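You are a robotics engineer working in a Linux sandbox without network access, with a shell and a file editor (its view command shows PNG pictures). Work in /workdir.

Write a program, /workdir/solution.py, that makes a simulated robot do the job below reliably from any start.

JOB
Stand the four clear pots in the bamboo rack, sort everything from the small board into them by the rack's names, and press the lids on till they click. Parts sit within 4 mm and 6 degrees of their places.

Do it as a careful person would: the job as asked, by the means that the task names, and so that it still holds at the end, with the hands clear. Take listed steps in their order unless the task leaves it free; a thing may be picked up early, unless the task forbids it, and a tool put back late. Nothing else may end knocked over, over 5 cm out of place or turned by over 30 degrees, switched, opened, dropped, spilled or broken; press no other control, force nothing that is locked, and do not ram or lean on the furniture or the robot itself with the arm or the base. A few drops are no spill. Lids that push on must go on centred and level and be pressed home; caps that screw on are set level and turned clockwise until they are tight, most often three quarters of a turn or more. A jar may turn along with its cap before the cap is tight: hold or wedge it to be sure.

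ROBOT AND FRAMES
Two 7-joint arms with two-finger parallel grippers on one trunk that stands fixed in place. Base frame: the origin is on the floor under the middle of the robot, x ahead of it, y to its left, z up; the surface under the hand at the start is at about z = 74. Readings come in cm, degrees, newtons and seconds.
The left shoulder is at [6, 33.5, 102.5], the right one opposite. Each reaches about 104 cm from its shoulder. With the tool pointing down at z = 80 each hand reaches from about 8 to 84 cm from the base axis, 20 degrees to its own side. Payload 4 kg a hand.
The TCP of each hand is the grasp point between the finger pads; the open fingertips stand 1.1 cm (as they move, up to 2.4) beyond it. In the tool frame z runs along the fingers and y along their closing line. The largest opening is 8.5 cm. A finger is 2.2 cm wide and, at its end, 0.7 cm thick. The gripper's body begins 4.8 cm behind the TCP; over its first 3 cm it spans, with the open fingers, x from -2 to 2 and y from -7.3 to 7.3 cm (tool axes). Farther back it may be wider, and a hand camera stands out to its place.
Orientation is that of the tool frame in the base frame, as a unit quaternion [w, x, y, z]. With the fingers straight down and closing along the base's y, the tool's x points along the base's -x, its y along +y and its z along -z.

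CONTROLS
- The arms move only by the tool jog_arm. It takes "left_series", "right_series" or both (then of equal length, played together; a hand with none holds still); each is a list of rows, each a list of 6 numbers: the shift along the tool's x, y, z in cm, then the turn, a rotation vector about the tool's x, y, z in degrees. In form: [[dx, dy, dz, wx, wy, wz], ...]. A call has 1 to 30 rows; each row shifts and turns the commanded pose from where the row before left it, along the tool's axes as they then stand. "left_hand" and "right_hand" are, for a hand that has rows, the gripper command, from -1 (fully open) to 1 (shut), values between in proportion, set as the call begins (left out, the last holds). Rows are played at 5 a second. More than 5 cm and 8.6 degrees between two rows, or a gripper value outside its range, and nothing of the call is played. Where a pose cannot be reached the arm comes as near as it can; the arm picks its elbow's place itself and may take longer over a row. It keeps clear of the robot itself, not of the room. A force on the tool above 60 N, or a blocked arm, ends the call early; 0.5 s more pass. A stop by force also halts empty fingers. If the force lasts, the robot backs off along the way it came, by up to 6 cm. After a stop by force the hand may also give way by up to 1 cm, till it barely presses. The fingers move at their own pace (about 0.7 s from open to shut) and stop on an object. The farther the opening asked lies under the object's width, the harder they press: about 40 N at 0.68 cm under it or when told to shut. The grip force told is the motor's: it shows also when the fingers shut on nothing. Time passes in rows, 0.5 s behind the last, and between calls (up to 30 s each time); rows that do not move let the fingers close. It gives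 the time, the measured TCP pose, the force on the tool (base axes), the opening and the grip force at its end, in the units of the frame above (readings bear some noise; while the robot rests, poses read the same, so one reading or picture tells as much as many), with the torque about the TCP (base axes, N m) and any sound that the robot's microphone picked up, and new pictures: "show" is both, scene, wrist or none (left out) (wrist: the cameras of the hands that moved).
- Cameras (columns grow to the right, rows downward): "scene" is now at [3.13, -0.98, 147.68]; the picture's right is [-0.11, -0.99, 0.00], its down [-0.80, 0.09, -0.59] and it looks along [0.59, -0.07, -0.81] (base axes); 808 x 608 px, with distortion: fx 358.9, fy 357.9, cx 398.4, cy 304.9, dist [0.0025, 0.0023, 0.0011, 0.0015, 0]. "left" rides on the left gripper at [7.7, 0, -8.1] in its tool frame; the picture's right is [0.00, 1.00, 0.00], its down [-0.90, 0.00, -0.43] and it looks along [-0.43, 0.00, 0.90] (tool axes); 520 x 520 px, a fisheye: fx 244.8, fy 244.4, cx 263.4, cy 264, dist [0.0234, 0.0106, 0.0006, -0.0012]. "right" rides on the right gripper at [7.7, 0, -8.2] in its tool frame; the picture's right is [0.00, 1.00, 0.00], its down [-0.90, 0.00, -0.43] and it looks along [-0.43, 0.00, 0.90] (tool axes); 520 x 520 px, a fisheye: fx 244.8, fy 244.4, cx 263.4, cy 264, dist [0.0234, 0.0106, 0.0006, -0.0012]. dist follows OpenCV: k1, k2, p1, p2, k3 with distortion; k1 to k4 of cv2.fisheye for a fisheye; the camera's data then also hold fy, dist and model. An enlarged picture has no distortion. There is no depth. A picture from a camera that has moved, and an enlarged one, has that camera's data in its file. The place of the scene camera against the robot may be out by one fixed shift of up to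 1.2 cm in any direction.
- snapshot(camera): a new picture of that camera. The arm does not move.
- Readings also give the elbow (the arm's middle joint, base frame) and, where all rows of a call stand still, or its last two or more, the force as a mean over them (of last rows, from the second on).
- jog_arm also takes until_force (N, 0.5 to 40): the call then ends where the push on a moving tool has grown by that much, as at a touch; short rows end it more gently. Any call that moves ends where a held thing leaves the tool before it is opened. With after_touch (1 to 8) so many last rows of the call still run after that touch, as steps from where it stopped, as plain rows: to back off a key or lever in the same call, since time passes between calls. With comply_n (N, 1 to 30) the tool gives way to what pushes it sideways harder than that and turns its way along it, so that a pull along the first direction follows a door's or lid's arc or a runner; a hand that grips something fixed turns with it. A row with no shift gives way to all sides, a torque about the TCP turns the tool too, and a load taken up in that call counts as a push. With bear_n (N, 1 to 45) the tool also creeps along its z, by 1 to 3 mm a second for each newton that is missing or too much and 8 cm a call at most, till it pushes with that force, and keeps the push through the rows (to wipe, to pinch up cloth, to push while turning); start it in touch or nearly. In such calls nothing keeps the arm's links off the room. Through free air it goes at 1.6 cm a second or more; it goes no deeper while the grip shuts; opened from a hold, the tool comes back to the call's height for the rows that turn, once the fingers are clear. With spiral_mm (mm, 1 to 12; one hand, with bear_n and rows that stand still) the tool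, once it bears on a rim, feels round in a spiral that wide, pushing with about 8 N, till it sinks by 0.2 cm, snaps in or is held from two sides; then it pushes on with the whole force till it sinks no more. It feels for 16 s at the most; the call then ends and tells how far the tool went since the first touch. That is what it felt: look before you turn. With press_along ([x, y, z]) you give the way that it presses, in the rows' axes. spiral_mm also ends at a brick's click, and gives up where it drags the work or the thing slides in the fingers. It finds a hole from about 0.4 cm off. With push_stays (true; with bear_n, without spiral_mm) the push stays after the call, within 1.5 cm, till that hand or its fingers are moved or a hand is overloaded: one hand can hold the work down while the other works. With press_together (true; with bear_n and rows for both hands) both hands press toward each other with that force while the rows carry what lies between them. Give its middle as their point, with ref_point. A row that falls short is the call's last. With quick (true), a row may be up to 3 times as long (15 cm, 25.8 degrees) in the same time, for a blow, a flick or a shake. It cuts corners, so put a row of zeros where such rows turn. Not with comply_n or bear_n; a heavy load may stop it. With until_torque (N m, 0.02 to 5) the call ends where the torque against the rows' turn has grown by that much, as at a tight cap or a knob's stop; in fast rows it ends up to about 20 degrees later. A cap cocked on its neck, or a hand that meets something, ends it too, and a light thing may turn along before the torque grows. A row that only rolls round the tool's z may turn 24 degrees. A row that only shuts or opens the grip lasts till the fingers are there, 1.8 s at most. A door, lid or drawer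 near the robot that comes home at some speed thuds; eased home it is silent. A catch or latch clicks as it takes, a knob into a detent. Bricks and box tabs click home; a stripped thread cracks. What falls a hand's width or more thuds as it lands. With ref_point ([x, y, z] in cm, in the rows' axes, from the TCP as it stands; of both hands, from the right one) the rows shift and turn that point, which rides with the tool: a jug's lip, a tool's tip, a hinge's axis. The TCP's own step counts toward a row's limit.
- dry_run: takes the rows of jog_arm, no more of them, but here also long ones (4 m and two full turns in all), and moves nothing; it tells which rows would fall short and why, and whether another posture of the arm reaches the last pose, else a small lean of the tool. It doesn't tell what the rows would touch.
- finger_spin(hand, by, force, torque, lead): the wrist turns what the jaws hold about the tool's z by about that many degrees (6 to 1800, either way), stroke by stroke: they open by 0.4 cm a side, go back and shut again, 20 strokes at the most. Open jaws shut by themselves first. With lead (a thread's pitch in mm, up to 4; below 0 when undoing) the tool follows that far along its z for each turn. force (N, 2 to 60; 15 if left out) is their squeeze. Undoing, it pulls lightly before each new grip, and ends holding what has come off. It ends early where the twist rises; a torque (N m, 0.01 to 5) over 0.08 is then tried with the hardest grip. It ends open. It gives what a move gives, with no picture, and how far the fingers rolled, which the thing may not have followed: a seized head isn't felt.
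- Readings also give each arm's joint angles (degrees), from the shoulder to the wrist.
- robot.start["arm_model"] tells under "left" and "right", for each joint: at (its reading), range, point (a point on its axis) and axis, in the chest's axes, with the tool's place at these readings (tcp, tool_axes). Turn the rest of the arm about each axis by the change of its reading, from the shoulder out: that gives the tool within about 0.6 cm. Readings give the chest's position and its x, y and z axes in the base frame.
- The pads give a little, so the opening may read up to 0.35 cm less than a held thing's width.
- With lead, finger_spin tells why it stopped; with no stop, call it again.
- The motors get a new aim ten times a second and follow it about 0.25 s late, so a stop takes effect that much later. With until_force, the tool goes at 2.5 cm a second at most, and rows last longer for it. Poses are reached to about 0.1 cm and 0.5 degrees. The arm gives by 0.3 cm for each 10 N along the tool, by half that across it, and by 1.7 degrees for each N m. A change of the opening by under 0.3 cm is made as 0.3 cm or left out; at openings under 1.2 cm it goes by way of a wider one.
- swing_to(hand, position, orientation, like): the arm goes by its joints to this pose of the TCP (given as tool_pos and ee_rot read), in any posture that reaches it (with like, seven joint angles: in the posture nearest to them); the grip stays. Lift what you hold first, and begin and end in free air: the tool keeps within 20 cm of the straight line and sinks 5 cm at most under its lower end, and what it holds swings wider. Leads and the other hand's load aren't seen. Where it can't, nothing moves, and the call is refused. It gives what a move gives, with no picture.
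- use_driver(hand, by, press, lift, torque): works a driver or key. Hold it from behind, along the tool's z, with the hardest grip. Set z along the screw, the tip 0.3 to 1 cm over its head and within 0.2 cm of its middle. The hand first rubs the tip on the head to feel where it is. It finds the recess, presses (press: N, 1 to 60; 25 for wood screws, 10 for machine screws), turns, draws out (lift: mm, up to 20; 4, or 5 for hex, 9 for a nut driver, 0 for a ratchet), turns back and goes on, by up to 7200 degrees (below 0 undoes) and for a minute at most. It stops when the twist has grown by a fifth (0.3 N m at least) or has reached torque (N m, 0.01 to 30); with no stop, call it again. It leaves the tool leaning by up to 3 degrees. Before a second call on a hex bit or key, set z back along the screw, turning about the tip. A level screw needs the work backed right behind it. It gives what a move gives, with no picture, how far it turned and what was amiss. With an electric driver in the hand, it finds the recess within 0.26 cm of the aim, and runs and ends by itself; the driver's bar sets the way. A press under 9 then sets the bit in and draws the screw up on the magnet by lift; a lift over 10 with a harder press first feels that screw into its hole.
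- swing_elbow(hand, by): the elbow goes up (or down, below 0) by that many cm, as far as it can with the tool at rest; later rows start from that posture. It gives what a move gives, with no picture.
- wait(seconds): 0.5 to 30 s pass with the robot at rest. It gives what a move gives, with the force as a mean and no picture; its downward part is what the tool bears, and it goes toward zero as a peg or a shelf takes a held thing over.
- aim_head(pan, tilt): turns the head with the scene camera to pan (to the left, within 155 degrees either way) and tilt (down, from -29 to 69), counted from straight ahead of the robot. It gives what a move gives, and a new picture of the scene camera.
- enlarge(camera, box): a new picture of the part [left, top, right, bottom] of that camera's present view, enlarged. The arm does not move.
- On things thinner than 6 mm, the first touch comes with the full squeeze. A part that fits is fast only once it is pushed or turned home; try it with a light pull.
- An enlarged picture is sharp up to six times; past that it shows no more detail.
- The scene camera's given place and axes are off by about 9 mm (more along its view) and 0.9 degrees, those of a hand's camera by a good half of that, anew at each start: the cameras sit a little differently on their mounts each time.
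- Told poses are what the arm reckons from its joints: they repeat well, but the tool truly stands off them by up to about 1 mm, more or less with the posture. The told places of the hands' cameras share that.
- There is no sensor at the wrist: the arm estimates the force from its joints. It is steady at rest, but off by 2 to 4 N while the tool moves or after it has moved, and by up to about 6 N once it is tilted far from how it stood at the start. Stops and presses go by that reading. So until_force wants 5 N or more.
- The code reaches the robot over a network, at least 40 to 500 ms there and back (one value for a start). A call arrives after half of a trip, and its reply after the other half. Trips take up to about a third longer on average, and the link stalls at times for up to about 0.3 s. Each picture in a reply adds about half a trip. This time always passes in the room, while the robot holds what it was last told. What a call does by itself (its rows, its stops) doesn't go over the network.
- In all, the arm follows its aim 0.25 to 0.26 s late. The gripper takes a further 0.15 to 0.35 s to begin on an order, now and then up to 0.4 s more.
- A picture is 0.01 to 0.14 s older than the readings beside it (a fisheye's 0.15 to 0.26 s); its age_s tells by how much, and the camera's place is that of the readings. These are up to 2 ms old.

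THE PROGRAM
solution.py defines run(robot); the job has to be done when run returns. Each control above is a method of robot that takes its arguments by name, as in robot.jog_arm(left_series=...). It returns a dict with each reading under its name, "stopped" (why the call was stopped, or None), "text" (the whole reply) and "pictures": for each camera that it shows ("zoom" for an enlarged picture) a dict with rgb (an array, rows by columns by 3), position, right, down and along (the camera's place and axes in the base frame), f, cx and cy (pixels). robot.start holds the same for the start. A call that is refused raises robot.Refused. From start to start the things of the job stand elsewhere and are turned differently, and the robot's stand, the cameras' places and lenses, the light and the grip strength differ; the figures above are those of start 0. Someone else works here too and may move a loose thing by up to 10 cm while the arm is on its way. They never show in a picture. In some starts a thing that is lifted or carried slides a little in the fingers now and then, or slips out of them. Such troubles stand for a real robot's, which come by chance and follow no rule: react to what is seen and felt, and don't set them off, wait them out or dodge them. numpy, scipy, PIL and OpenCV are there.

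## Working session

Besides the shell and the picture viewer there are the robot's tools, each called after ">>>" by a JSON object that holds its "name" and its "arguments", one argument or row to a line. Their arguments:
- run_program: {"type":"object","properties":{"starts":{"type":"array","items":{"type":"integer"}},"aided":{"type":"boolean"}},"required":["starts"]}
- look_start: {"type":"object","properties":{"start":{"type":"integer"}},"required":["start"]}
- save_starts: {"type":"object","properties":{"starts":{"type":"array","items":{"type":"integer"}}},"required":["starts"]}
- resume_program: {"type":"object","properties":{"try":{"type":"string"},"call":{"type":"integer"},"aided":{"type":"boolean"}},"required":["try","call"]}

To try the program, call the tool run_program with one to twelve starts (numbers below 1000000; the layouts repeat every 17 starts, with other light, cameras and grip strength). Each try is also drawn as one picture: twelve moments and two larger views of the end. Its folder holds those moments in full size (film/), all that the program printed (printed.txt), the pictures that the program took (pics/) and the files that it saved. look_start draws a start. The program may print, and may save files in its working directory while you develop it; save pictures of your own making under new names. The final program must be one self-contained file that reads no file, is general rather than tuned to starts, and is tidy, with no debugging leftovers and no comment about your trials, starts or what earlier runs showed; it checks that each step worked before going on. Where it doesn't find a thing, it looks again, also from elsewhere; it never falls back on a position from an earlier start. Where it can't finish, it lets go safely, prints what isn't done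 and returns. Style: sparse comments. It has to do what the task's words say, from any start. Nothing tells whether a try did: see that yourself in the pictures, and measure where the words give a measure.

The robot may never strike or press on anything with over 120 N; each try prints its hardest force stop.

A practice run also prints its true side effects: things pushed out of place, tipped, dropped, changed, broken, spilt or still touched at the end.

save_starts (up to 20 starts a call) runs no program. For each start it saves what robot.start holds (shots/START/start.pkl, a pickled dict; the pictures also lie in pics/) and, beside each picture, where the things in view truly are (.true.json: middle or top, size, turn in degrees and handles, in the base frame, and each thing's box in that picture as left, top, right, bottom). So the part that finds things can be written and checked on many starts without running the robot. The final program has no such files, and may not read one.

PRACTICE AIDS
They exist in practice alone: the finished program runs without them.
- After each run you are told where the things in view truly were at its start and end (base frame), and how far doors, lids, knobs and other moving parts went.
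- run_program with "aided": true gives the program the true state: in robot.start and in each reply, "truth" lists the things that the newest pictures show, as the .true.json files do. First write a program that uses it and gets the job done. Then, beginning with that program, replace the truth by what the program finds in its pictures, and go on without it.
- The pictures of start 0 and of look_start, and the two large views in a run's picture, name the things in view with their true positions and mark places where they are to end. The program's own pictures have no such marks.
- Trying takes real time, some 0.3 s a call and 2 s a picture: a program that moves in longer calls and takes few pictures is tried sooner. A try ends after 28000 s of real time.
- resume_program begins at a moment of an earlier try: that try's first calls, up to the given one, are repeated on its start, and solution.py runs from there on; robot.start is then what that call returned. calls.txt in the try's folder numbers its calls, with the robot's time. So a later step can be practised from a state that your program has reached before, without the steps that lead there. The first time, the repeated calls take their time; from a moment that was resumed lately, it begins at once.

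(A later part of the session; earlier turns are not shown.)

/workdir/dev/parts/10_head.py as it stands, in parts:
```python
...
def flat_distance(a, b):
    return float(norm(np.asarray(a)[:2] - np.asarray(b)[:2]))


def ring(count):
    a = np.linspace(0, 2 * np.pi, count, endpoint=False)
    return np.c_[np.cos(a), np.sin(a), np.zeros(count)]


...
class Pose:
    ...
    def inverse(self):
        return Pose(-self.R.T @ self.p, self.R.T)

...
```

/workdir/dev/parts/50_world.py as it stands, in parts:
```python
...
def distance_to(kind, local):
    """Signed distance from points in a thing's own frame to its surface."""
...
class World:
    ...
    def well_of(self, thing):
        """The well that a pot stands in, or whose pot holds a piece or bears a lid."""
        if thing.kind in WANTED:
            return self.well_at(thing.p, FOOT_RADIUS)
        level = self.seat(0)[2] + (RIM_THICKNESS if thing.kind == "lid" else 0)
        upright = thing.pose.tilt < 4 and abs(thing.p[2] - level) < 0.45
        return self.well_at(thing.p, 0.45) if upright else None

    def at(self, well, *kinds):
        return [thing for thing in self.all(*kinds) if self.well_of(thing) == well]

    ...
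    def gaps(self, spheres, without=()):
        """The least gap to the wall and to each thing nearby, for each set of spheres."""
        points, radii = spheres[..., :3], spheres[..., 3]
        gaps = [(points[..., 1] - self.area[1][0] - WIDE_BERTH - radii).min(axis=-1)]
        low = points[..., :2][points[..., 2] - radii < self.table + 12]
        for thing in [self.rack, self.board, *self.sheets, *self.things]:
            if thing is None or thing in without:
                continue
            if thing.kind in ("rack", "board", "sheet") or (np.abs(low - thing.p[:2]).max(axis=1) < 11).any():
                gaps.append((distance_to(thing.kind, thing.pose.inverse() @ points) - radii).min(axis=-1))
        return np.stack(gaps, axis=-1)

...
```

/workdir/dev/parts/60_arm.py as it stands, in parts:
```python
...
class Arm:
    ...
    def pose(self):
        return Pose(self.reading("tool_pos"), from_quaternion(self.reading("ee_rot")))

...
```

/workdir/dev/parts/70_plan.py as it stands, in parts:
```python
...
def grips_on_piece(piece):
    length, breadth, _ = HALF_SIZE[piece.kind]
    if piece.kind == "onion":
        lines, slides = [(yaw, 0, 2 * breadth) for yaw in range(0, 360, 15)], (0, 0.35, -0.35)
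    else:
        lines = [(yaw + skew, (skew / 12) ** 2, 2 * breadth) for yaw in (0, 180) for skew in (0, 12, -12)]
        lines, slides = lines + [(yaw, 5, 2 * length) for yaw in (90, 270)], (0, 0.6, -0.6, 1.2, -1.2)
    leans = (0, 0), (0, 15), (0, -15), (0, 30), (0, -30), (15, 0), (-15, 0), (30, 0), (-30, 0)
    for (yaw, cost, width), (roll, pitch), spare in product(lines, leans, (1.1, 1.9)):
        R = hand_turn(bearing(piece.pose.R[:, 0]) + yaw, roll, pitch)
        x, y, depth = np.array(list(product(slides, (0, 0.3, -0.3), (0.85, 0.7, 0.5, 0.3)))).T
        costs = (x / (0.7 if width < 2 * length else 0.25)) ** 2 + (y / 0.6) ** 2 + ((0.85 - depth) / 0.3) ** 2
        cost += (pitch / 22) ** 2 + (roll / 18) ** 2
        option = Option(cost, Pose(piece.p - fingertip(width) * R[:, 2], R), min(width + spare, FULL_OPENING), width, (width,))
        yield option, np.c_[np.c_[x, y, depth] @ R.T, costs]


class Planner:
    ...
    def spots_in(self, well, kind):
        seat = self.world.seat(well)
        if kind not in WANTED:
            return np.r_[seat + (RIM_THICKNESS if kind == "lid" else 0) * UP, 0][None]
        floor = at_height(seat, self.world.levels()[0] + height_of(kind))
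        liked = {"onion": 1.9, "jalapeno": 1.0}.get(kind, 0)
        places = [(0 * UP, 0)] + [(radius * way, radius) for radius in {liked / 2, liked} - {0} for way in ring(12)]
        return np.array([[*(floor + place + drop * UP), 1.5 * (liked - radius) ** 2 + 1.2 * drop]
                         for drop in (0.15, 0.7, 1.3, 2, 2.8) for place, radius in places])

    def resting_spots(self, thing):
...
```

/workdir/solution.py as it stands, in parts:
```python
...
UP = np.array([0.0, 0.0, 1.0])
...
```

```bash
cd /workdir/dev/parts && cat > ../edit.py <<'EOF'
import os
os.chdir('/workdir/dev/parts')
def sub(f, a, b):
    s = open(f).read(); assert s.count(a) == 1, (f, a, s.count(a)); open(f, 'w').write(s.replace(a, b))
EOF
cd .. && python - <<'EOF'
from edit import *
sub('50_world.py', '''                gaps.append((distance_to(thing.kind, thing.pose.inverse() @ points) - radii).min(axis=-1))''',
'''                give = 0.6 if thing.kind in WANTED and self.well_of(thing) is not None else 0
                gaps.append((distance_to(thing.kind, thing.pose.inverse() @ points) - radii).min(axis=-1) + give)''')
sub('70_plan.py', "for skew in (0, 12, -12)]", "for skew in (0, 12, -12, 24, -24)]")
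sub('70_plan.py', "(0, 0.6, -0.6, 1.2, -1.2)", "(0, 0.6, -0.6, 1.2, -1.2, 1.8, -1.8)")
sub('70_plan.py', '''        liked = {"onion": 1.9, "jalapeno": 1.0}.get(kind, 0)
        places = [(0 * UP, 0)] + [(radius * way, radius) for radius in {liked / 2, liked} - {0} for way in ring(12)]
        return np.array([[*(floor + place + drop * UP), 1.5 * (liked - radius) ** 2 + 1.2 * drop]
                         for drop in (0.15, 0.7, 1.3, 2, 2.8) for place, radius in places])
''', '''        inside = self.world.at(well, *WANTED)
        more = len(inside) + 1 < WANTED[kind]
        spots = []
        for radius, way, drop in product((0.3, 0.8, 1.3, 1.6, 1.9), ring(12), (0.15, 0.7, 1.3, 2, 2.8)):
            p = floor + radius * way
            packing = 3 * (1.9 - radius) + sum(flat_distance(p, other.p) for other in inside) if more else 0.3 * radius
            spots.append([*(p + drop * UP), packing + 1.5 * drop])
        return np.array(spots)
''')
EOF
python t9.py 0 1 2 3 4 5 6 7 8 > o1.txt & python t9.py 9 10 11 12 13 14 15 16 > o2.txt; wait; cat o1.txt o2.txt
```

```text
0 66s pot0:R 0.0/y-45>0.0/y-75 n3 | pot1:R 0.0/y-45>0.0/y-85 n3 | pot2:R 0.1/y-45>0.0/y-95 n3 | pot3:R 0.1/y-45>0.0/y-135 n3 | oni0:L 0.1/y149>3.3/y90 n4 d0.7  | oni0:L 0.1/y58>6.5/y60 n4 d0.7  | oni0:L 0.2/y100>4.3/y105 n4 d2.8  | jal1:L 1.8/y30>5.9/y120 n5 d1.3  | jal1:L 1.1/y180>4.0/y120 n5 d1.3  | thy2:RELAY L 5.4/y170>1.4/y75 n4 d0.2 R 0.3/y-15>2.1/y-105 n4 d1.3  | sca3:R 1.1/y20>2.0/y-105 n4 d1.3  | lid0:L 2.2/y165/r0p28>0.0/y95/r0p28 n3 | lid1:R 1.0/y-45/r0p-10>0.0/y-65/r-0p-10 n4 | lid2:R 0.1/y-60>0.0/y-90 n4 | lid3:R 0.1/y-60>0.0/y-100 n4
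1 42s pot0:L 0.0/y60>0.0/y90 n3 | pot1:R 0.0/y-45>0.3/y-65 n3 | pot2:R 0.0/y-45>0.0/y-85 n3 | pot3:R 0.1/y-45>0.0/y-95 n3 | oni0:L 0.1/y52>3.6/y90/r0p15 n4 d0.7  | oni0:L 0.4/y178>6.8/y60 n4 d0.7  | oni0:L 0.7/y27/r-0p-15>4.7/y120 n4 d2.8  | jal1:L 0.1/y-170>5.9/y90/r-15p0 n4 d2.0  | jal1:L 0.9/y90>4.2/y135/r0p15 n4 d1.3  | thy2:L 8.3/y53>5.1/y-0/r0p-15 n5 d1.3  | sca3:R 2.4/y-90/r0p15>2.6/y-90 n4 d1.3  | lid0:L 2.7/y180/r0p28>0.0/y100/r0p28 n3 | lid1:R 2.2/y180/r0p28>0.0/y-100/r0p28 n4 | lid2:R 0.3/y-60/r-0p-10>0.1/y-30/r-0p-10 n3 | lid3:R 0.1/y-60>0.0/y-100 n4
2 51s pot0:R 0.0/y-45>0.0/y-75 n3 | pot1:R 0.0/y-45>0.0/y-95 n3 | pot2:R 0.1/y-45>0.0/y-105 n3 | pot3:R 0.1/y-45>0.0/y-115 n3 | oni0:L 0.0/y62>3.5/y90/r0p15 n4 d0.7  | oni0:L 1.4/y75/r-15p0>6.8/y60 n4 d0.7  | oni0:L 0.8/y70/r-15p0>4.7/y105 n4 d2.8  | jal1:L 0.8/y150/r-0p15>5.6/y120/r0p15 n5 d1.3  | jal1:R 2.6/y-115>2.9/y-60 n4 d1.3  | thy2:L 0.0/y125>6.1/y135/r0p15 n4 d2.0  | sca3:R 0.9/y-35>2.0/y-120 n4 d1.3  | lid0:L 0.8/y150/r-0p10>0.0/y100/r-0p10 n3 | lid1:R 1.4/y-45/r0p-10>0.0/y-85/r-0p-10 n4 | lid2:R 0.1/y-60>0.0/y-100 n4 | lid3:R 0.0/y-120>0.0/y-110 n4
3 43s pot0:L 0.0/y60>0.0/y80 n3 | pot1:R 0.0/y-45>0.5/y-65 n3 | pot2:R 0.0/y-45>0.0/y-85 n3 | pot3:R 0.1/y-45>0.0/y-95 n3 | oni0:L 0.2/y94>3.6/y120/r0p15 n4 d0.7  | oni0:L 0.6/y42/r0p-15>7.2/y90 n4 d0.7  | oni0:L 0.5/y180>4.9/y30/r-0p-15 n4 d2.8  | jal1:L 0.9/y135>5.8/y60/r-15p-0 n5 d2.0  | jal1:L 0.9/y90>4.2/y120/r0p15 n4 d1.3  | thy2:L 0.3/y150>4.9/y150/r-0p15 n5 d1.3  | sca3:R 2.0/y-80/r15p0>2.2/y-90 n4 d1.3  | lid0:L 1.4/y165/r-0p20>0.0/y105/r0p20 n4 | lid1:RELAY FAIL | lid2:R 0.3/y-60/r-0p-10>0.1/y-30/r-0p-10 n4 | lid3:R 0.1/y-60>0.1/y-100 n4
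4 65s pot0:R 0.0/y-45>0.0/y-75 n3 | pot1:R 0.0/y-45>0.0/y-85 n3 | pot2:R 0.0/y-45>0.0/y-95 n3 | pot3:R 0.1/y-60>0.0/y-110 n3 | oni0:L 0.0/y85>3.4/y90 n4 d0.7  | oni0:L 0.2/y55>6.6/y60 n4 d0.7  | oni0:L 0.1/y51>4.5/y105 n4 d2.8  | jal1:L 1.3/y15>5.8/y60/r-15p-0 n4 d2.0  | jal1:R 0.9/y-40>2.6/y-120 n4 d1.3  | thy2:R 1.7/y-20>2.1/y-105 n4 d1.3  | sca3:R 4.9/y-75/r15p0>1.4/y-120 n4 d0.7  | lid0:L 0.6/y150/r-0p10>0.0/y90/r-0p10 n3 | lid1:R 0.1/y-60>0.0/y-90 n4 | lid2:R 0.1/y-60>0.0/y-100 n4 | lid3:R 0.4/y-120/r-0p-10>0.0/y-100/r0p-10 n4
5 59s pot0:L 0.0/y60>0.0/y90 n3 | pot1:R 0.0/y-45>0.0/y-75 n3 | pot2:R 0.0/y-45>0.0/y-95 n3 | pot3:R 0.1/y-45>0.0/y-95 n3 | oni0:L 1.0/y69/r-15p-0>3.3/y90 n4 d0.7  | oni0:L 0.4/y43>6.5/y60 n4 d0.7  | oni0:L 0.1/y48>4.3/y120 n4 d2.8  | jal1:L 0.1/y170>5.2/y90 n4 d1.3  | jal1:L 0.9/y90>2.6/y90 n4 d1.3  | thy2:L 5.5/y70/r-0p15>2.8/y120/r0p15 n5 d1.3  | sca3:R 0.5/y10>2.2/y-90 n4 d1.3  | lid0:L 0.8/y165/r0p10>0.0/y95/r0p10 n4 | lid1:R 1.1/y-60/r-0p-20>0.0/y-40/r0p-20 n3 | lid2:R 0.1/y-60>0.0/y-90 n4 | lid3:R 0.3/y-60/r-0p-10>0.0/y-90/r-0p-10 n4
6 45s pot0:L 0.0/y45>0.3/y65 n3 | pot1:R 0.0/y-45>0.0/y-75 n3 | pot2:R 0.1/y-45>0.0/y-95 n3 | pot3:R 0.1/y-45>0.0/y-105 n3 | oni0:L 2.0/y78/r-15p0>3.6/y120/r0p15 n4 d0.7  | oni0:L 0.0/y52>7.5/y120/r0p15 n4 d2.8  | oni0:L 0.0/y58>4.3/y120/r0p15 n4 d2.0  | jal1:L 0.9/y135/r0p15>5.9/y150/r-0p15 n5 d1.3  | jal1:L 0.0/y105>4.6/y135/r0p15 n4 d2.0  | thy2:RELAY L 0.5/y-155>1.7/y75 n3 d0.2 R 0.3/y-105>2.2/y-105 n4 d1.3  | sca3:R 1.6/y-35>2.0/y-105 n4 d1.3  | lid0:L 0.4/y135/r0p10>0.3/y145/r0p10 n4 | lid1:R 2.1/y180/r0p28>0.0/y-100/r0p28 n4 | lid2:R 0.1/y-60>0.1/y-100 n3 | lid3:R 0.1/y-60>0.0/y-100 n4
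7 53s pot0:R 0.0/y-45>0.0/y-75 n3 | pot1:R 0.0/y-45>0.0/y-85 n3 | pot2:R 0.0/y-45>0.0/y-95 n3 | pot3:R 0.1/y-45>0.0/y-105 n3 | oni0:L 0.1/y48>3.3/y90 n4 d0.7  | oni0:L 0.1/y49>6.5/y60 n4 d0.7  | oni0:R 0.5/y-39/r-0p-15>4.6/y-60 n3 d2.8  | jal1:L 1.0/y45>5.5/y60 n4 d1.3  | jal1:L 0.8/y100>3.3/y60 n5 d1.3  | thy2:R 1.7/y-0>2.1/y-105 n4 d1.3  | sca3:L 0.0/y105>6.1/y135/r0p15 n4 d1.3  | lid0:L 1.2/y30/r-0p-20>0.0/y60/r-0p-20 n4 | lid1:R 0.3/y-60/r-0p-10>0.0/y-70/r-0p-10 n4 | lid2:R 0.1/y-60>0.0/y-90 n4 | lid3:R 0.1/y-60>0.0/y-100 n4
8 53s pot0:R 0.0/y-45>0.0/y-75 n3 | pot1:R 0.0/y-45>0.0/y-75 n3 | pot2:R 0.0/y-45>0.0/y-95 n3 | pot3:R 0.1/y-45>0.0/y-105 n3 | oni0:L 0.1/y54>3.3/y90 n4 d0.7  | oni0:L 0.6/y31/r0p-15>6.5/y60 n4 d0.7  | oni0:L 0.1/y57>4.3/y105 n4 d2.8  | jal1:L 1.1/y180>5.3/y60 n4 d1.3  | jal1:L 0.0/y70>3.1/y60 n4 d1.3  | thy2:L 0.4/y35>3.9/y120/r0p15 n5 d1.3  | sca3:R 1.4/y25/r-15p0>2.2/y-90 n4 d1.3  | lid0:L 1.3/y165/r-0p20>0.0/y95/r0p20 n4 | lid1:R 1.3/y180/r0p20>0.0/y-90/r0p20 n4 | lid2:R 0.1/y-60>0.0/y-90 n3 | lid3:R 0.3/y-60/r-0p-10>0.0/y-90/r-0p-10 n4
9 57s pot0:R 0.0/y-45>0.0/y-75 n3 | pot1:R 0.0/y-45>0.0/y-85 n3 | pot2:R 0.0/y-45>0.0/y-75 n3 | pot3:R 0.1/y-45>0.0/y-115 n3 | oni0:L 0.1/y56>3.3/y90 n4 d0.7  | oni0:L 0.0/y89>6.5/y60 n4 d0.7  | oni0:L 0.0/y94>4.3/y105 n4 d2.8  | jal1:L 1.0/y180>5.8/y60/r-15p-0 n4 d2.0  | jal1:L 0.5/y30>3.6/y60 n5 d1.3  | thy2:L 1.3/y90>4.2/y120/r0p15 n5 d1.3  | sca3:R 1.1/y-145>2.0/y-105 n4 d1.3  | lid0:L 1.4/y165/r-0p20>0.0/y95/r0p20 n4 | lid1:R 1.2/y-45/r0p-10>0.0/y-75/r-0p-10 n4 | lid2:R 0.1/y-60>0.0/y-90 n4 | lid3:R 0.4/y-60/r-0p-10>0.0/y-100/r-0p-10 n4
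10 35s pot0:L 0.0/y60>0.3/y70 n3 | pot1:R 0.0/y-45>0.4/y-65 n3 | pot2:R 0.0/y-45>0.0/y-95 n3 | pot3:R 0.1/y-45>0.0/y-95 n3 | oni0:L 0.0/y124>3.6/y120/r0p15 n4 d0.7  | oni0:L 0.0/y85>7.5/y120/r0p15 n4 d2.8  | oni0:L 0.1/y74>4.3/y120/r0p15 n4 d2.0  | jal1:L 0.2/y80>6.0/y60/r-15p-0 n4 d2.0  | jal1:L 1.1/y40>4.3/y135/r0p15 n5 d1.3  | thy2:L 4.7/y-157>5.2/y135/r0p15 n4 d2.0  | sca3:R 3.4/y10/r-0p-15>2.6/y-90 n4 d1.3  | lid0:L 0.5/y150/r-0p10>0.3/y150/r-0p10 n4 | lid1:R 2.1/y180/r0p20>0.0/y-120/r-0p20 n3 | lid2:R 0.3/y-60/r-0p-10>0.1/y-40/r-0p-10 n4 | lid3:R 0.1/y-60>0.0/y-100 n4
11 60s pot0:R 0.0/y-45>0.0/y-75 n3 | pot1:R 0.0/y-45>0.0/y-85 n3 | pot2:R 0.0/y-45>0.0/y-95 n3 | pot3:R 0.1/y-45>0.0/y-105 n3 | oni0:L 0.1/y54>3.3/y90 n4 d0.7  | oni0:L 0.1/y59>6.5/y60 n4 d0.7  | oni0:L 0.6/y18/r0p-15>4.3/y105 n3 d2.8  | jal1:L 1.9/y35>4.8/y60/r-15p-0 n4 d1.3  | jal1:R 15.2/y-27/r0p-30>3.5/y-135/r-0p-15 n4 d1.3  | thy2:L 0.1/y65>4.6/y135/r0p15 n4 d2.0  | sca3:R 1.0/y-85>2.0/y-105 n4 d1.3  | lid0:L 0.4/y45/r-0p-10>0.0/y55/r0p-10 n4 | lid1:R 0.2/y-60>0.0/y-80 n4 | lid2:R 0.1/y-60>0.0/y-90 n4 | lid3:R 0.0/y-120>0.0/y-100 n4
12 26s pot0:L 0.7/y60/r0p12>0.3/y120/r0p12 n3 | pot1:L 0.7/y60/r0p12>1.4/y120/r0p12 n3 | pot2:R 0.7/y-60/r-0p12>0.3/y-120/r-0p12 n3 | pot3:R 0.1/y-45>0.4/y-85 n3 | oni0:L 0.1/y62>3.8/y150/r-0p15 n4 d0.7  | oni0:L 0.1/y54>7.7/y150/r-0p15 n4 d2.8  | oni0:L 0.1/y50>4.6/y150/r-0p15 n4 d2.0  | jal1:L 1.9/y65/r-0p-15>7.4/y60/r-15p-0 n4 d2.0  | jal1:L 1.0/y160>5.3/y60/r-15p-0 n4 d2.0  | thy2:R 6.0/y-32/r15p0>4.4/y-150/r0p15 n4 d1.3  | sca3:R 2.4/y-140/r0p15>3.1/y-150/r0p15 n4 d1.3  | lid0:L 2.2/y165/r0p28>0.0/y125/r-0p28 n4 | lid1:R 2.4/y180/r0p28>0.1/y-140/r-0p28 n3 | lid2:R 1.0/y-60/r-0p-20>0.4/y-20/r-0p-20 n4 | lid3:R 1.1/y-60/r-0p-20>0.1/y-30/r-0p-20 n4
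13 61s pot0:R 0.0/y-45>0.0/y-75 n3 | pot1:R 0.0/y-45>0.0/y-85 n3 | pot2:R 0.0/y-45>0.0/y-95 n3 | pot3:R 0.1/y-45>0.0/y-105 n3 | oni0:L 0.5/y31/r0p-15>3.3/y90 n3 d0.7  | oni0:L 0.1/y176>6.5/y60 n4 d0.7  | oni0:L 0.1/y61>4.3/y105 n4 d2.8  | jal1:L 1.0/y35>5.5/y60 n5 d1.3  | jal1:L 0.9/y50>2.9/y60 n4 d1.3  | thy2:R 8.8/y-110>1.6/y-90 n4 d0.7  | sca3:L 1.5/y40>6.1/y120/r0p15 n4 d2.0  | lid0:L 1.3/y165/r-0p20>0.0/y95/r0p20 n4 | lid1:R 0.5/y-165/r0p10>0.0/y-85/r0p10 n5 | lid2:R 0.1/y-60>0.0/y-90 n4 | lid3:R 0.1/y-60>0.0/y-100 n4
14 51s pot0:L 0.0/y60>0.0/y80 n3 | pot1:R 0.0/y-45>0.0/y-85 n3 | pot2:R 0.1/y-45>0.0/y-95 n3 | pot3:R 0.1/y-45>0.0/y-115 n3 | oni0:L 1.1/y54/r-15p0>3.5/y90 n3 d0.7  | oni0:L 0.1/y51>6.6/y60 n4 d0.7  | oni0:L 0.9/y64/r-15p0>4.5/y105 n4 d2.8  | jal1:L 0.9/y130>5.8/y60/r-15p-0 n5 d2.0  | jal1:L 0.9/y90>4.1/y120/r0p15 n5 d1.3  | thy2:L 0.3/y65>4.9/y135/r0p15 n5 d1.3  | sca3:R 1.1/y-115>2.0/y-105 n4 d1.3  | lid0:L 1.4/y165/r-0p20>0.0/y95/r0p20 n4 | lid1:R 2.5/y-165/r-0p28>0.0/y-85/r0p28 n4 | lid2:R 0.1/y-60>0.0/y-90 n3 | lid3:R 0.3/y-60/r-0p-10>0.0/y-100/r-0p-10 n4
15 66s pot0:R 0.0/y-45>0.0/y-75 n3 | pot1:R 0.0/y-45>0.0/y-85 n3 | pot2:R 0.0/y-45>0.0/y-95 n3 | pot3:R 0.1/y-45>0.0/y-105 n3 | oni0:L 0.0/y77>3.3/y90 n4 d0.7  | oni0:R 0.8/y-52/r15p-0>6.8/y-90/r0p15 n3 d0.7  | oni0:L 0.1/y57>4.4/y45 n4 d2.8  | jal1:L 0.9/y90>5.6/y60 n5 d1.3  | jal1:L 0.8/y145/r0p15>3.6/y135 n3 d1.3  | thy2:L 1.5/y30>4.1/y120/r0p15 n4 d1.3  | sca3:RELAY L 0.0/y100>1.6/y90 n3 d0.2 R 0.0/y-90>2.2/y-90 n4 d1.3  | lid0:L 1.9/y165/r-0p20>0.0/y95/r0p20 n4 | lid1:R 0.1/y-60>0.0/y-80 n4 | lid2:R 0.1/y-60>0.0/y-90 n3 | lid3:R 0.1/y-60>0.0/y-100 n4
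16 49s pot0:R 0.0/y-45>0.0/y-75 n3 | pot1:R 0.0/y-45>0.0/y-85 n3 | pot2:R 0.1/y-45>0.0/y-95 n3 | pot3:R 0.1/y-45>0.0/y-125 n3 | oni0:L 0.1/y57>3.6/y120/r0p15 n4 d0.7  | oni0:L 0.1/y52>7.5/y120/r0p15 n4 d2.8  | oni0:L 0.7/y40/r-0p-15>4.1/y120 n4 d0.7  | jal1:R 0.5/y-75>5.2/y-90 n4 d1.3  | jal1:L 0.1/y180>5.0/y60/r-15p-0 n4 d2.0  | thy2:R 5.7/y-18/r-0p-30>3.3/y-90/r-0p-15 n3 d1.3  | sca3:R 0.8/y5>2.2/y-120 n4 d1.3  | lid0:L 0.7/y150/r-0p10>0.2/y130/r-0p10 n4 | lid1:R 1.2/y-45/r0p-10>0.0/y-55/r0p-10 n4 | lid2:R 0.4/y-60/r-0p-10>0.0/y-90/r-0p-10 n3 | lid3:R 0.1/y-75>0.0/y-105 n4
```

```bash
cd /workdir; cat runs/009_start0/printed.txt | cut -c1-420 | head -40; sed -n '/^def run/,$p' runs/009_start0/solution.py
```

```text
    prep pot lid [45.3, -45.6, 84.2] -107.0 0 [82.5, 85.9]
[1]  t=72.0 p=[61.64 -7.41 85.96] zaxis=[-0. -0. -1.] F=[0.9, -0.8, -1.3] T=[0.1, 0.21, 0.09] w=2.41 gf=40.1  []
    prep pot lid [61.6, -7.6, 84.1] -107.0 0 [82.5, 85.8]
[2]  t=76.9 p=[56.91 25.19 89.15] zaxis=[ 0.24 -0.64 -0.73] F=[1.5, -0.5, 2.2] T=[0.27, 0.24, 0.38] w=2.72 gf=0.0  ['left hand out of reach, approached as far as the arm can: row 16 (row 16: joint 7 at its e']
187.16303652822114 293.25181847165453
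[4] touch t=80.0 p=[61.63 -7.45 82.99] zaxis=[ 0. -0. -1.] F=[1.2, -0.3, 0.5] T=[0.1, 0.31, 0.1] w=2.41 gf=39.9 STOP []
    prep pot lid [61.6, -7.6, 81.2] -107.0 0 [79.5, 82.9]
    prep pot [61.5, -7.6, 77.3] -177.0 0 [74.6, 80.0]
[6] bear10 t=82.7 p=[61.65 -7.41 82.96] zaxis=[ 0. -0. -1.] F=[-2.3, -1.9, 10.2] T=[0.04, 0.43, 0.08] w=2.41 gf=39.8  []
    prep pot lid [61.6, -7.6, 81.2] -107.0 0 [79.5, 82.8]
    prep pot [61.6, -7.6, 77.3] -177.0 0 [74.6, 80.0]
[7] bear20 t=85.3 p=[61.7  -7.39 82.93] zaxis=[ 0.  0. -1.] F=[-5.5, -2.6, 20.4] T=[-0.02, 0.55, 0.09] w=2.41 gf=40.3  []
    prep pot lid [61.7, -7.6, 81.1] -107.0 0 [79.5, 82.8]
    prep pot [61.6, -7.6, 77.3] -177.0 0 [74.6, 80.0]
[8] bear30 t=87.9 p=[61.73 -7.37 82.84] zaxis=[ 0.01  0.   -1.  ] F=[-8.7, -5.0, 30.0] T=[0.03, 0.46, 0.05] w=2.41 gf=39.9  ['heard: snap']
    prep pot lid [61.7, -7.5, 81.0] -107.0 0 [79.4, 82.7]
    prep pot [61.7, -7.5, 77.3] -177.0 0 [74.6, 80.0]
[9] bear40 t=90.5 p=[61.79 -7.3  82.81] zaxis=[ 0.01  0.   -1.  ] F=[-11.9, -6.6, 39.7] T=[0.0, 0.54, 0.02] w=2.41 gf=39.7  []
    prep pot lid [61.8, -7.5, 81.0] -107.0 0 [79.4, 82.7]
    prep pot [61.8, -7.5, 77.3] -177.0 0 [74.6, 80.0]
[11]  t=93.4 p=[61.79 -7.33 82.84] zaxis=[ 0.01  0.01 -1.  ] F=[0.0, 1.5, 0.0] T=[-0.29, 0.09, 0.06] w=4.56 gf=0.0  []
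[12]  t=94.5 p=[61.28 -7.68 89.14] zaxis=[ 0. -0. -1.] F=[0.7, -0.1, -1.1] T=[-0.04, 0.27, -0.04] w=4.56 gf=0.0  []
    prep pot lid [61.8, -7.5, 81.1] -107.0 0 [79.4, 82.7]
    prep pot [61.8, -7.5, 77.3] -177.0 0 [74.6, 80.0]
def run(robot):
    b = B(robot); h = 'right'; tr = b.tr
    potc = np.array([61.3, -7.6, 77.3])
    t = tr('prep pot lid', [45.3, -45.3])
    off = np.array(t['centre']) - b.pose(h)[0]
    b.go(h, np.r_[potc[:2] - off[:2] + [0.25, 0], 86], show='wrist'); b.say(h); tr('prep pot lid', potc)
    b.go('left', [61, 22, 84], rz(-90) @ down(0, 50), show='wrist'); b.say('left')
    pic = b.r['pictures']['left']; u, v = b.project(pic, np.r_[potc[:2], 82])[0]; print(u, v)
    box = [int(u - 50), int(v - 50), int(u + 50), int(v + 50)]
    b.call('enlarge', camera='left', box=box)
    b.go(h, np.r_[potc[:2] - off[:2] + [0.25, 0], 80], step=0.3, until_force=6, show='wrist'); b.say(h, 'touch'); tr('prep pot lid', potc); tr('prep pot', potc)
    b.call('enlarge', camera='left', box=box)
    for f in (10, 20, 30, 40):
        b.call('jog_arm', right_series=[[0] * 6] * 10, bear_n=f, show='wrist'); b.say(h, f'bear{f}'); tr('prep pot lid', potc); tr('prep pot', potc)
    b.call('enlarge', camera='left', box=box)
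    b.grip(h, 4.5); b.say(h)
    b.go(h, np.r_[potc[:2], 92], show='wrist'); b.say(h); tr('prep pot lid', potc); tr('prep pot', potc)
    b.call('enlarge', camera='left', box=box)
    b.save()
```

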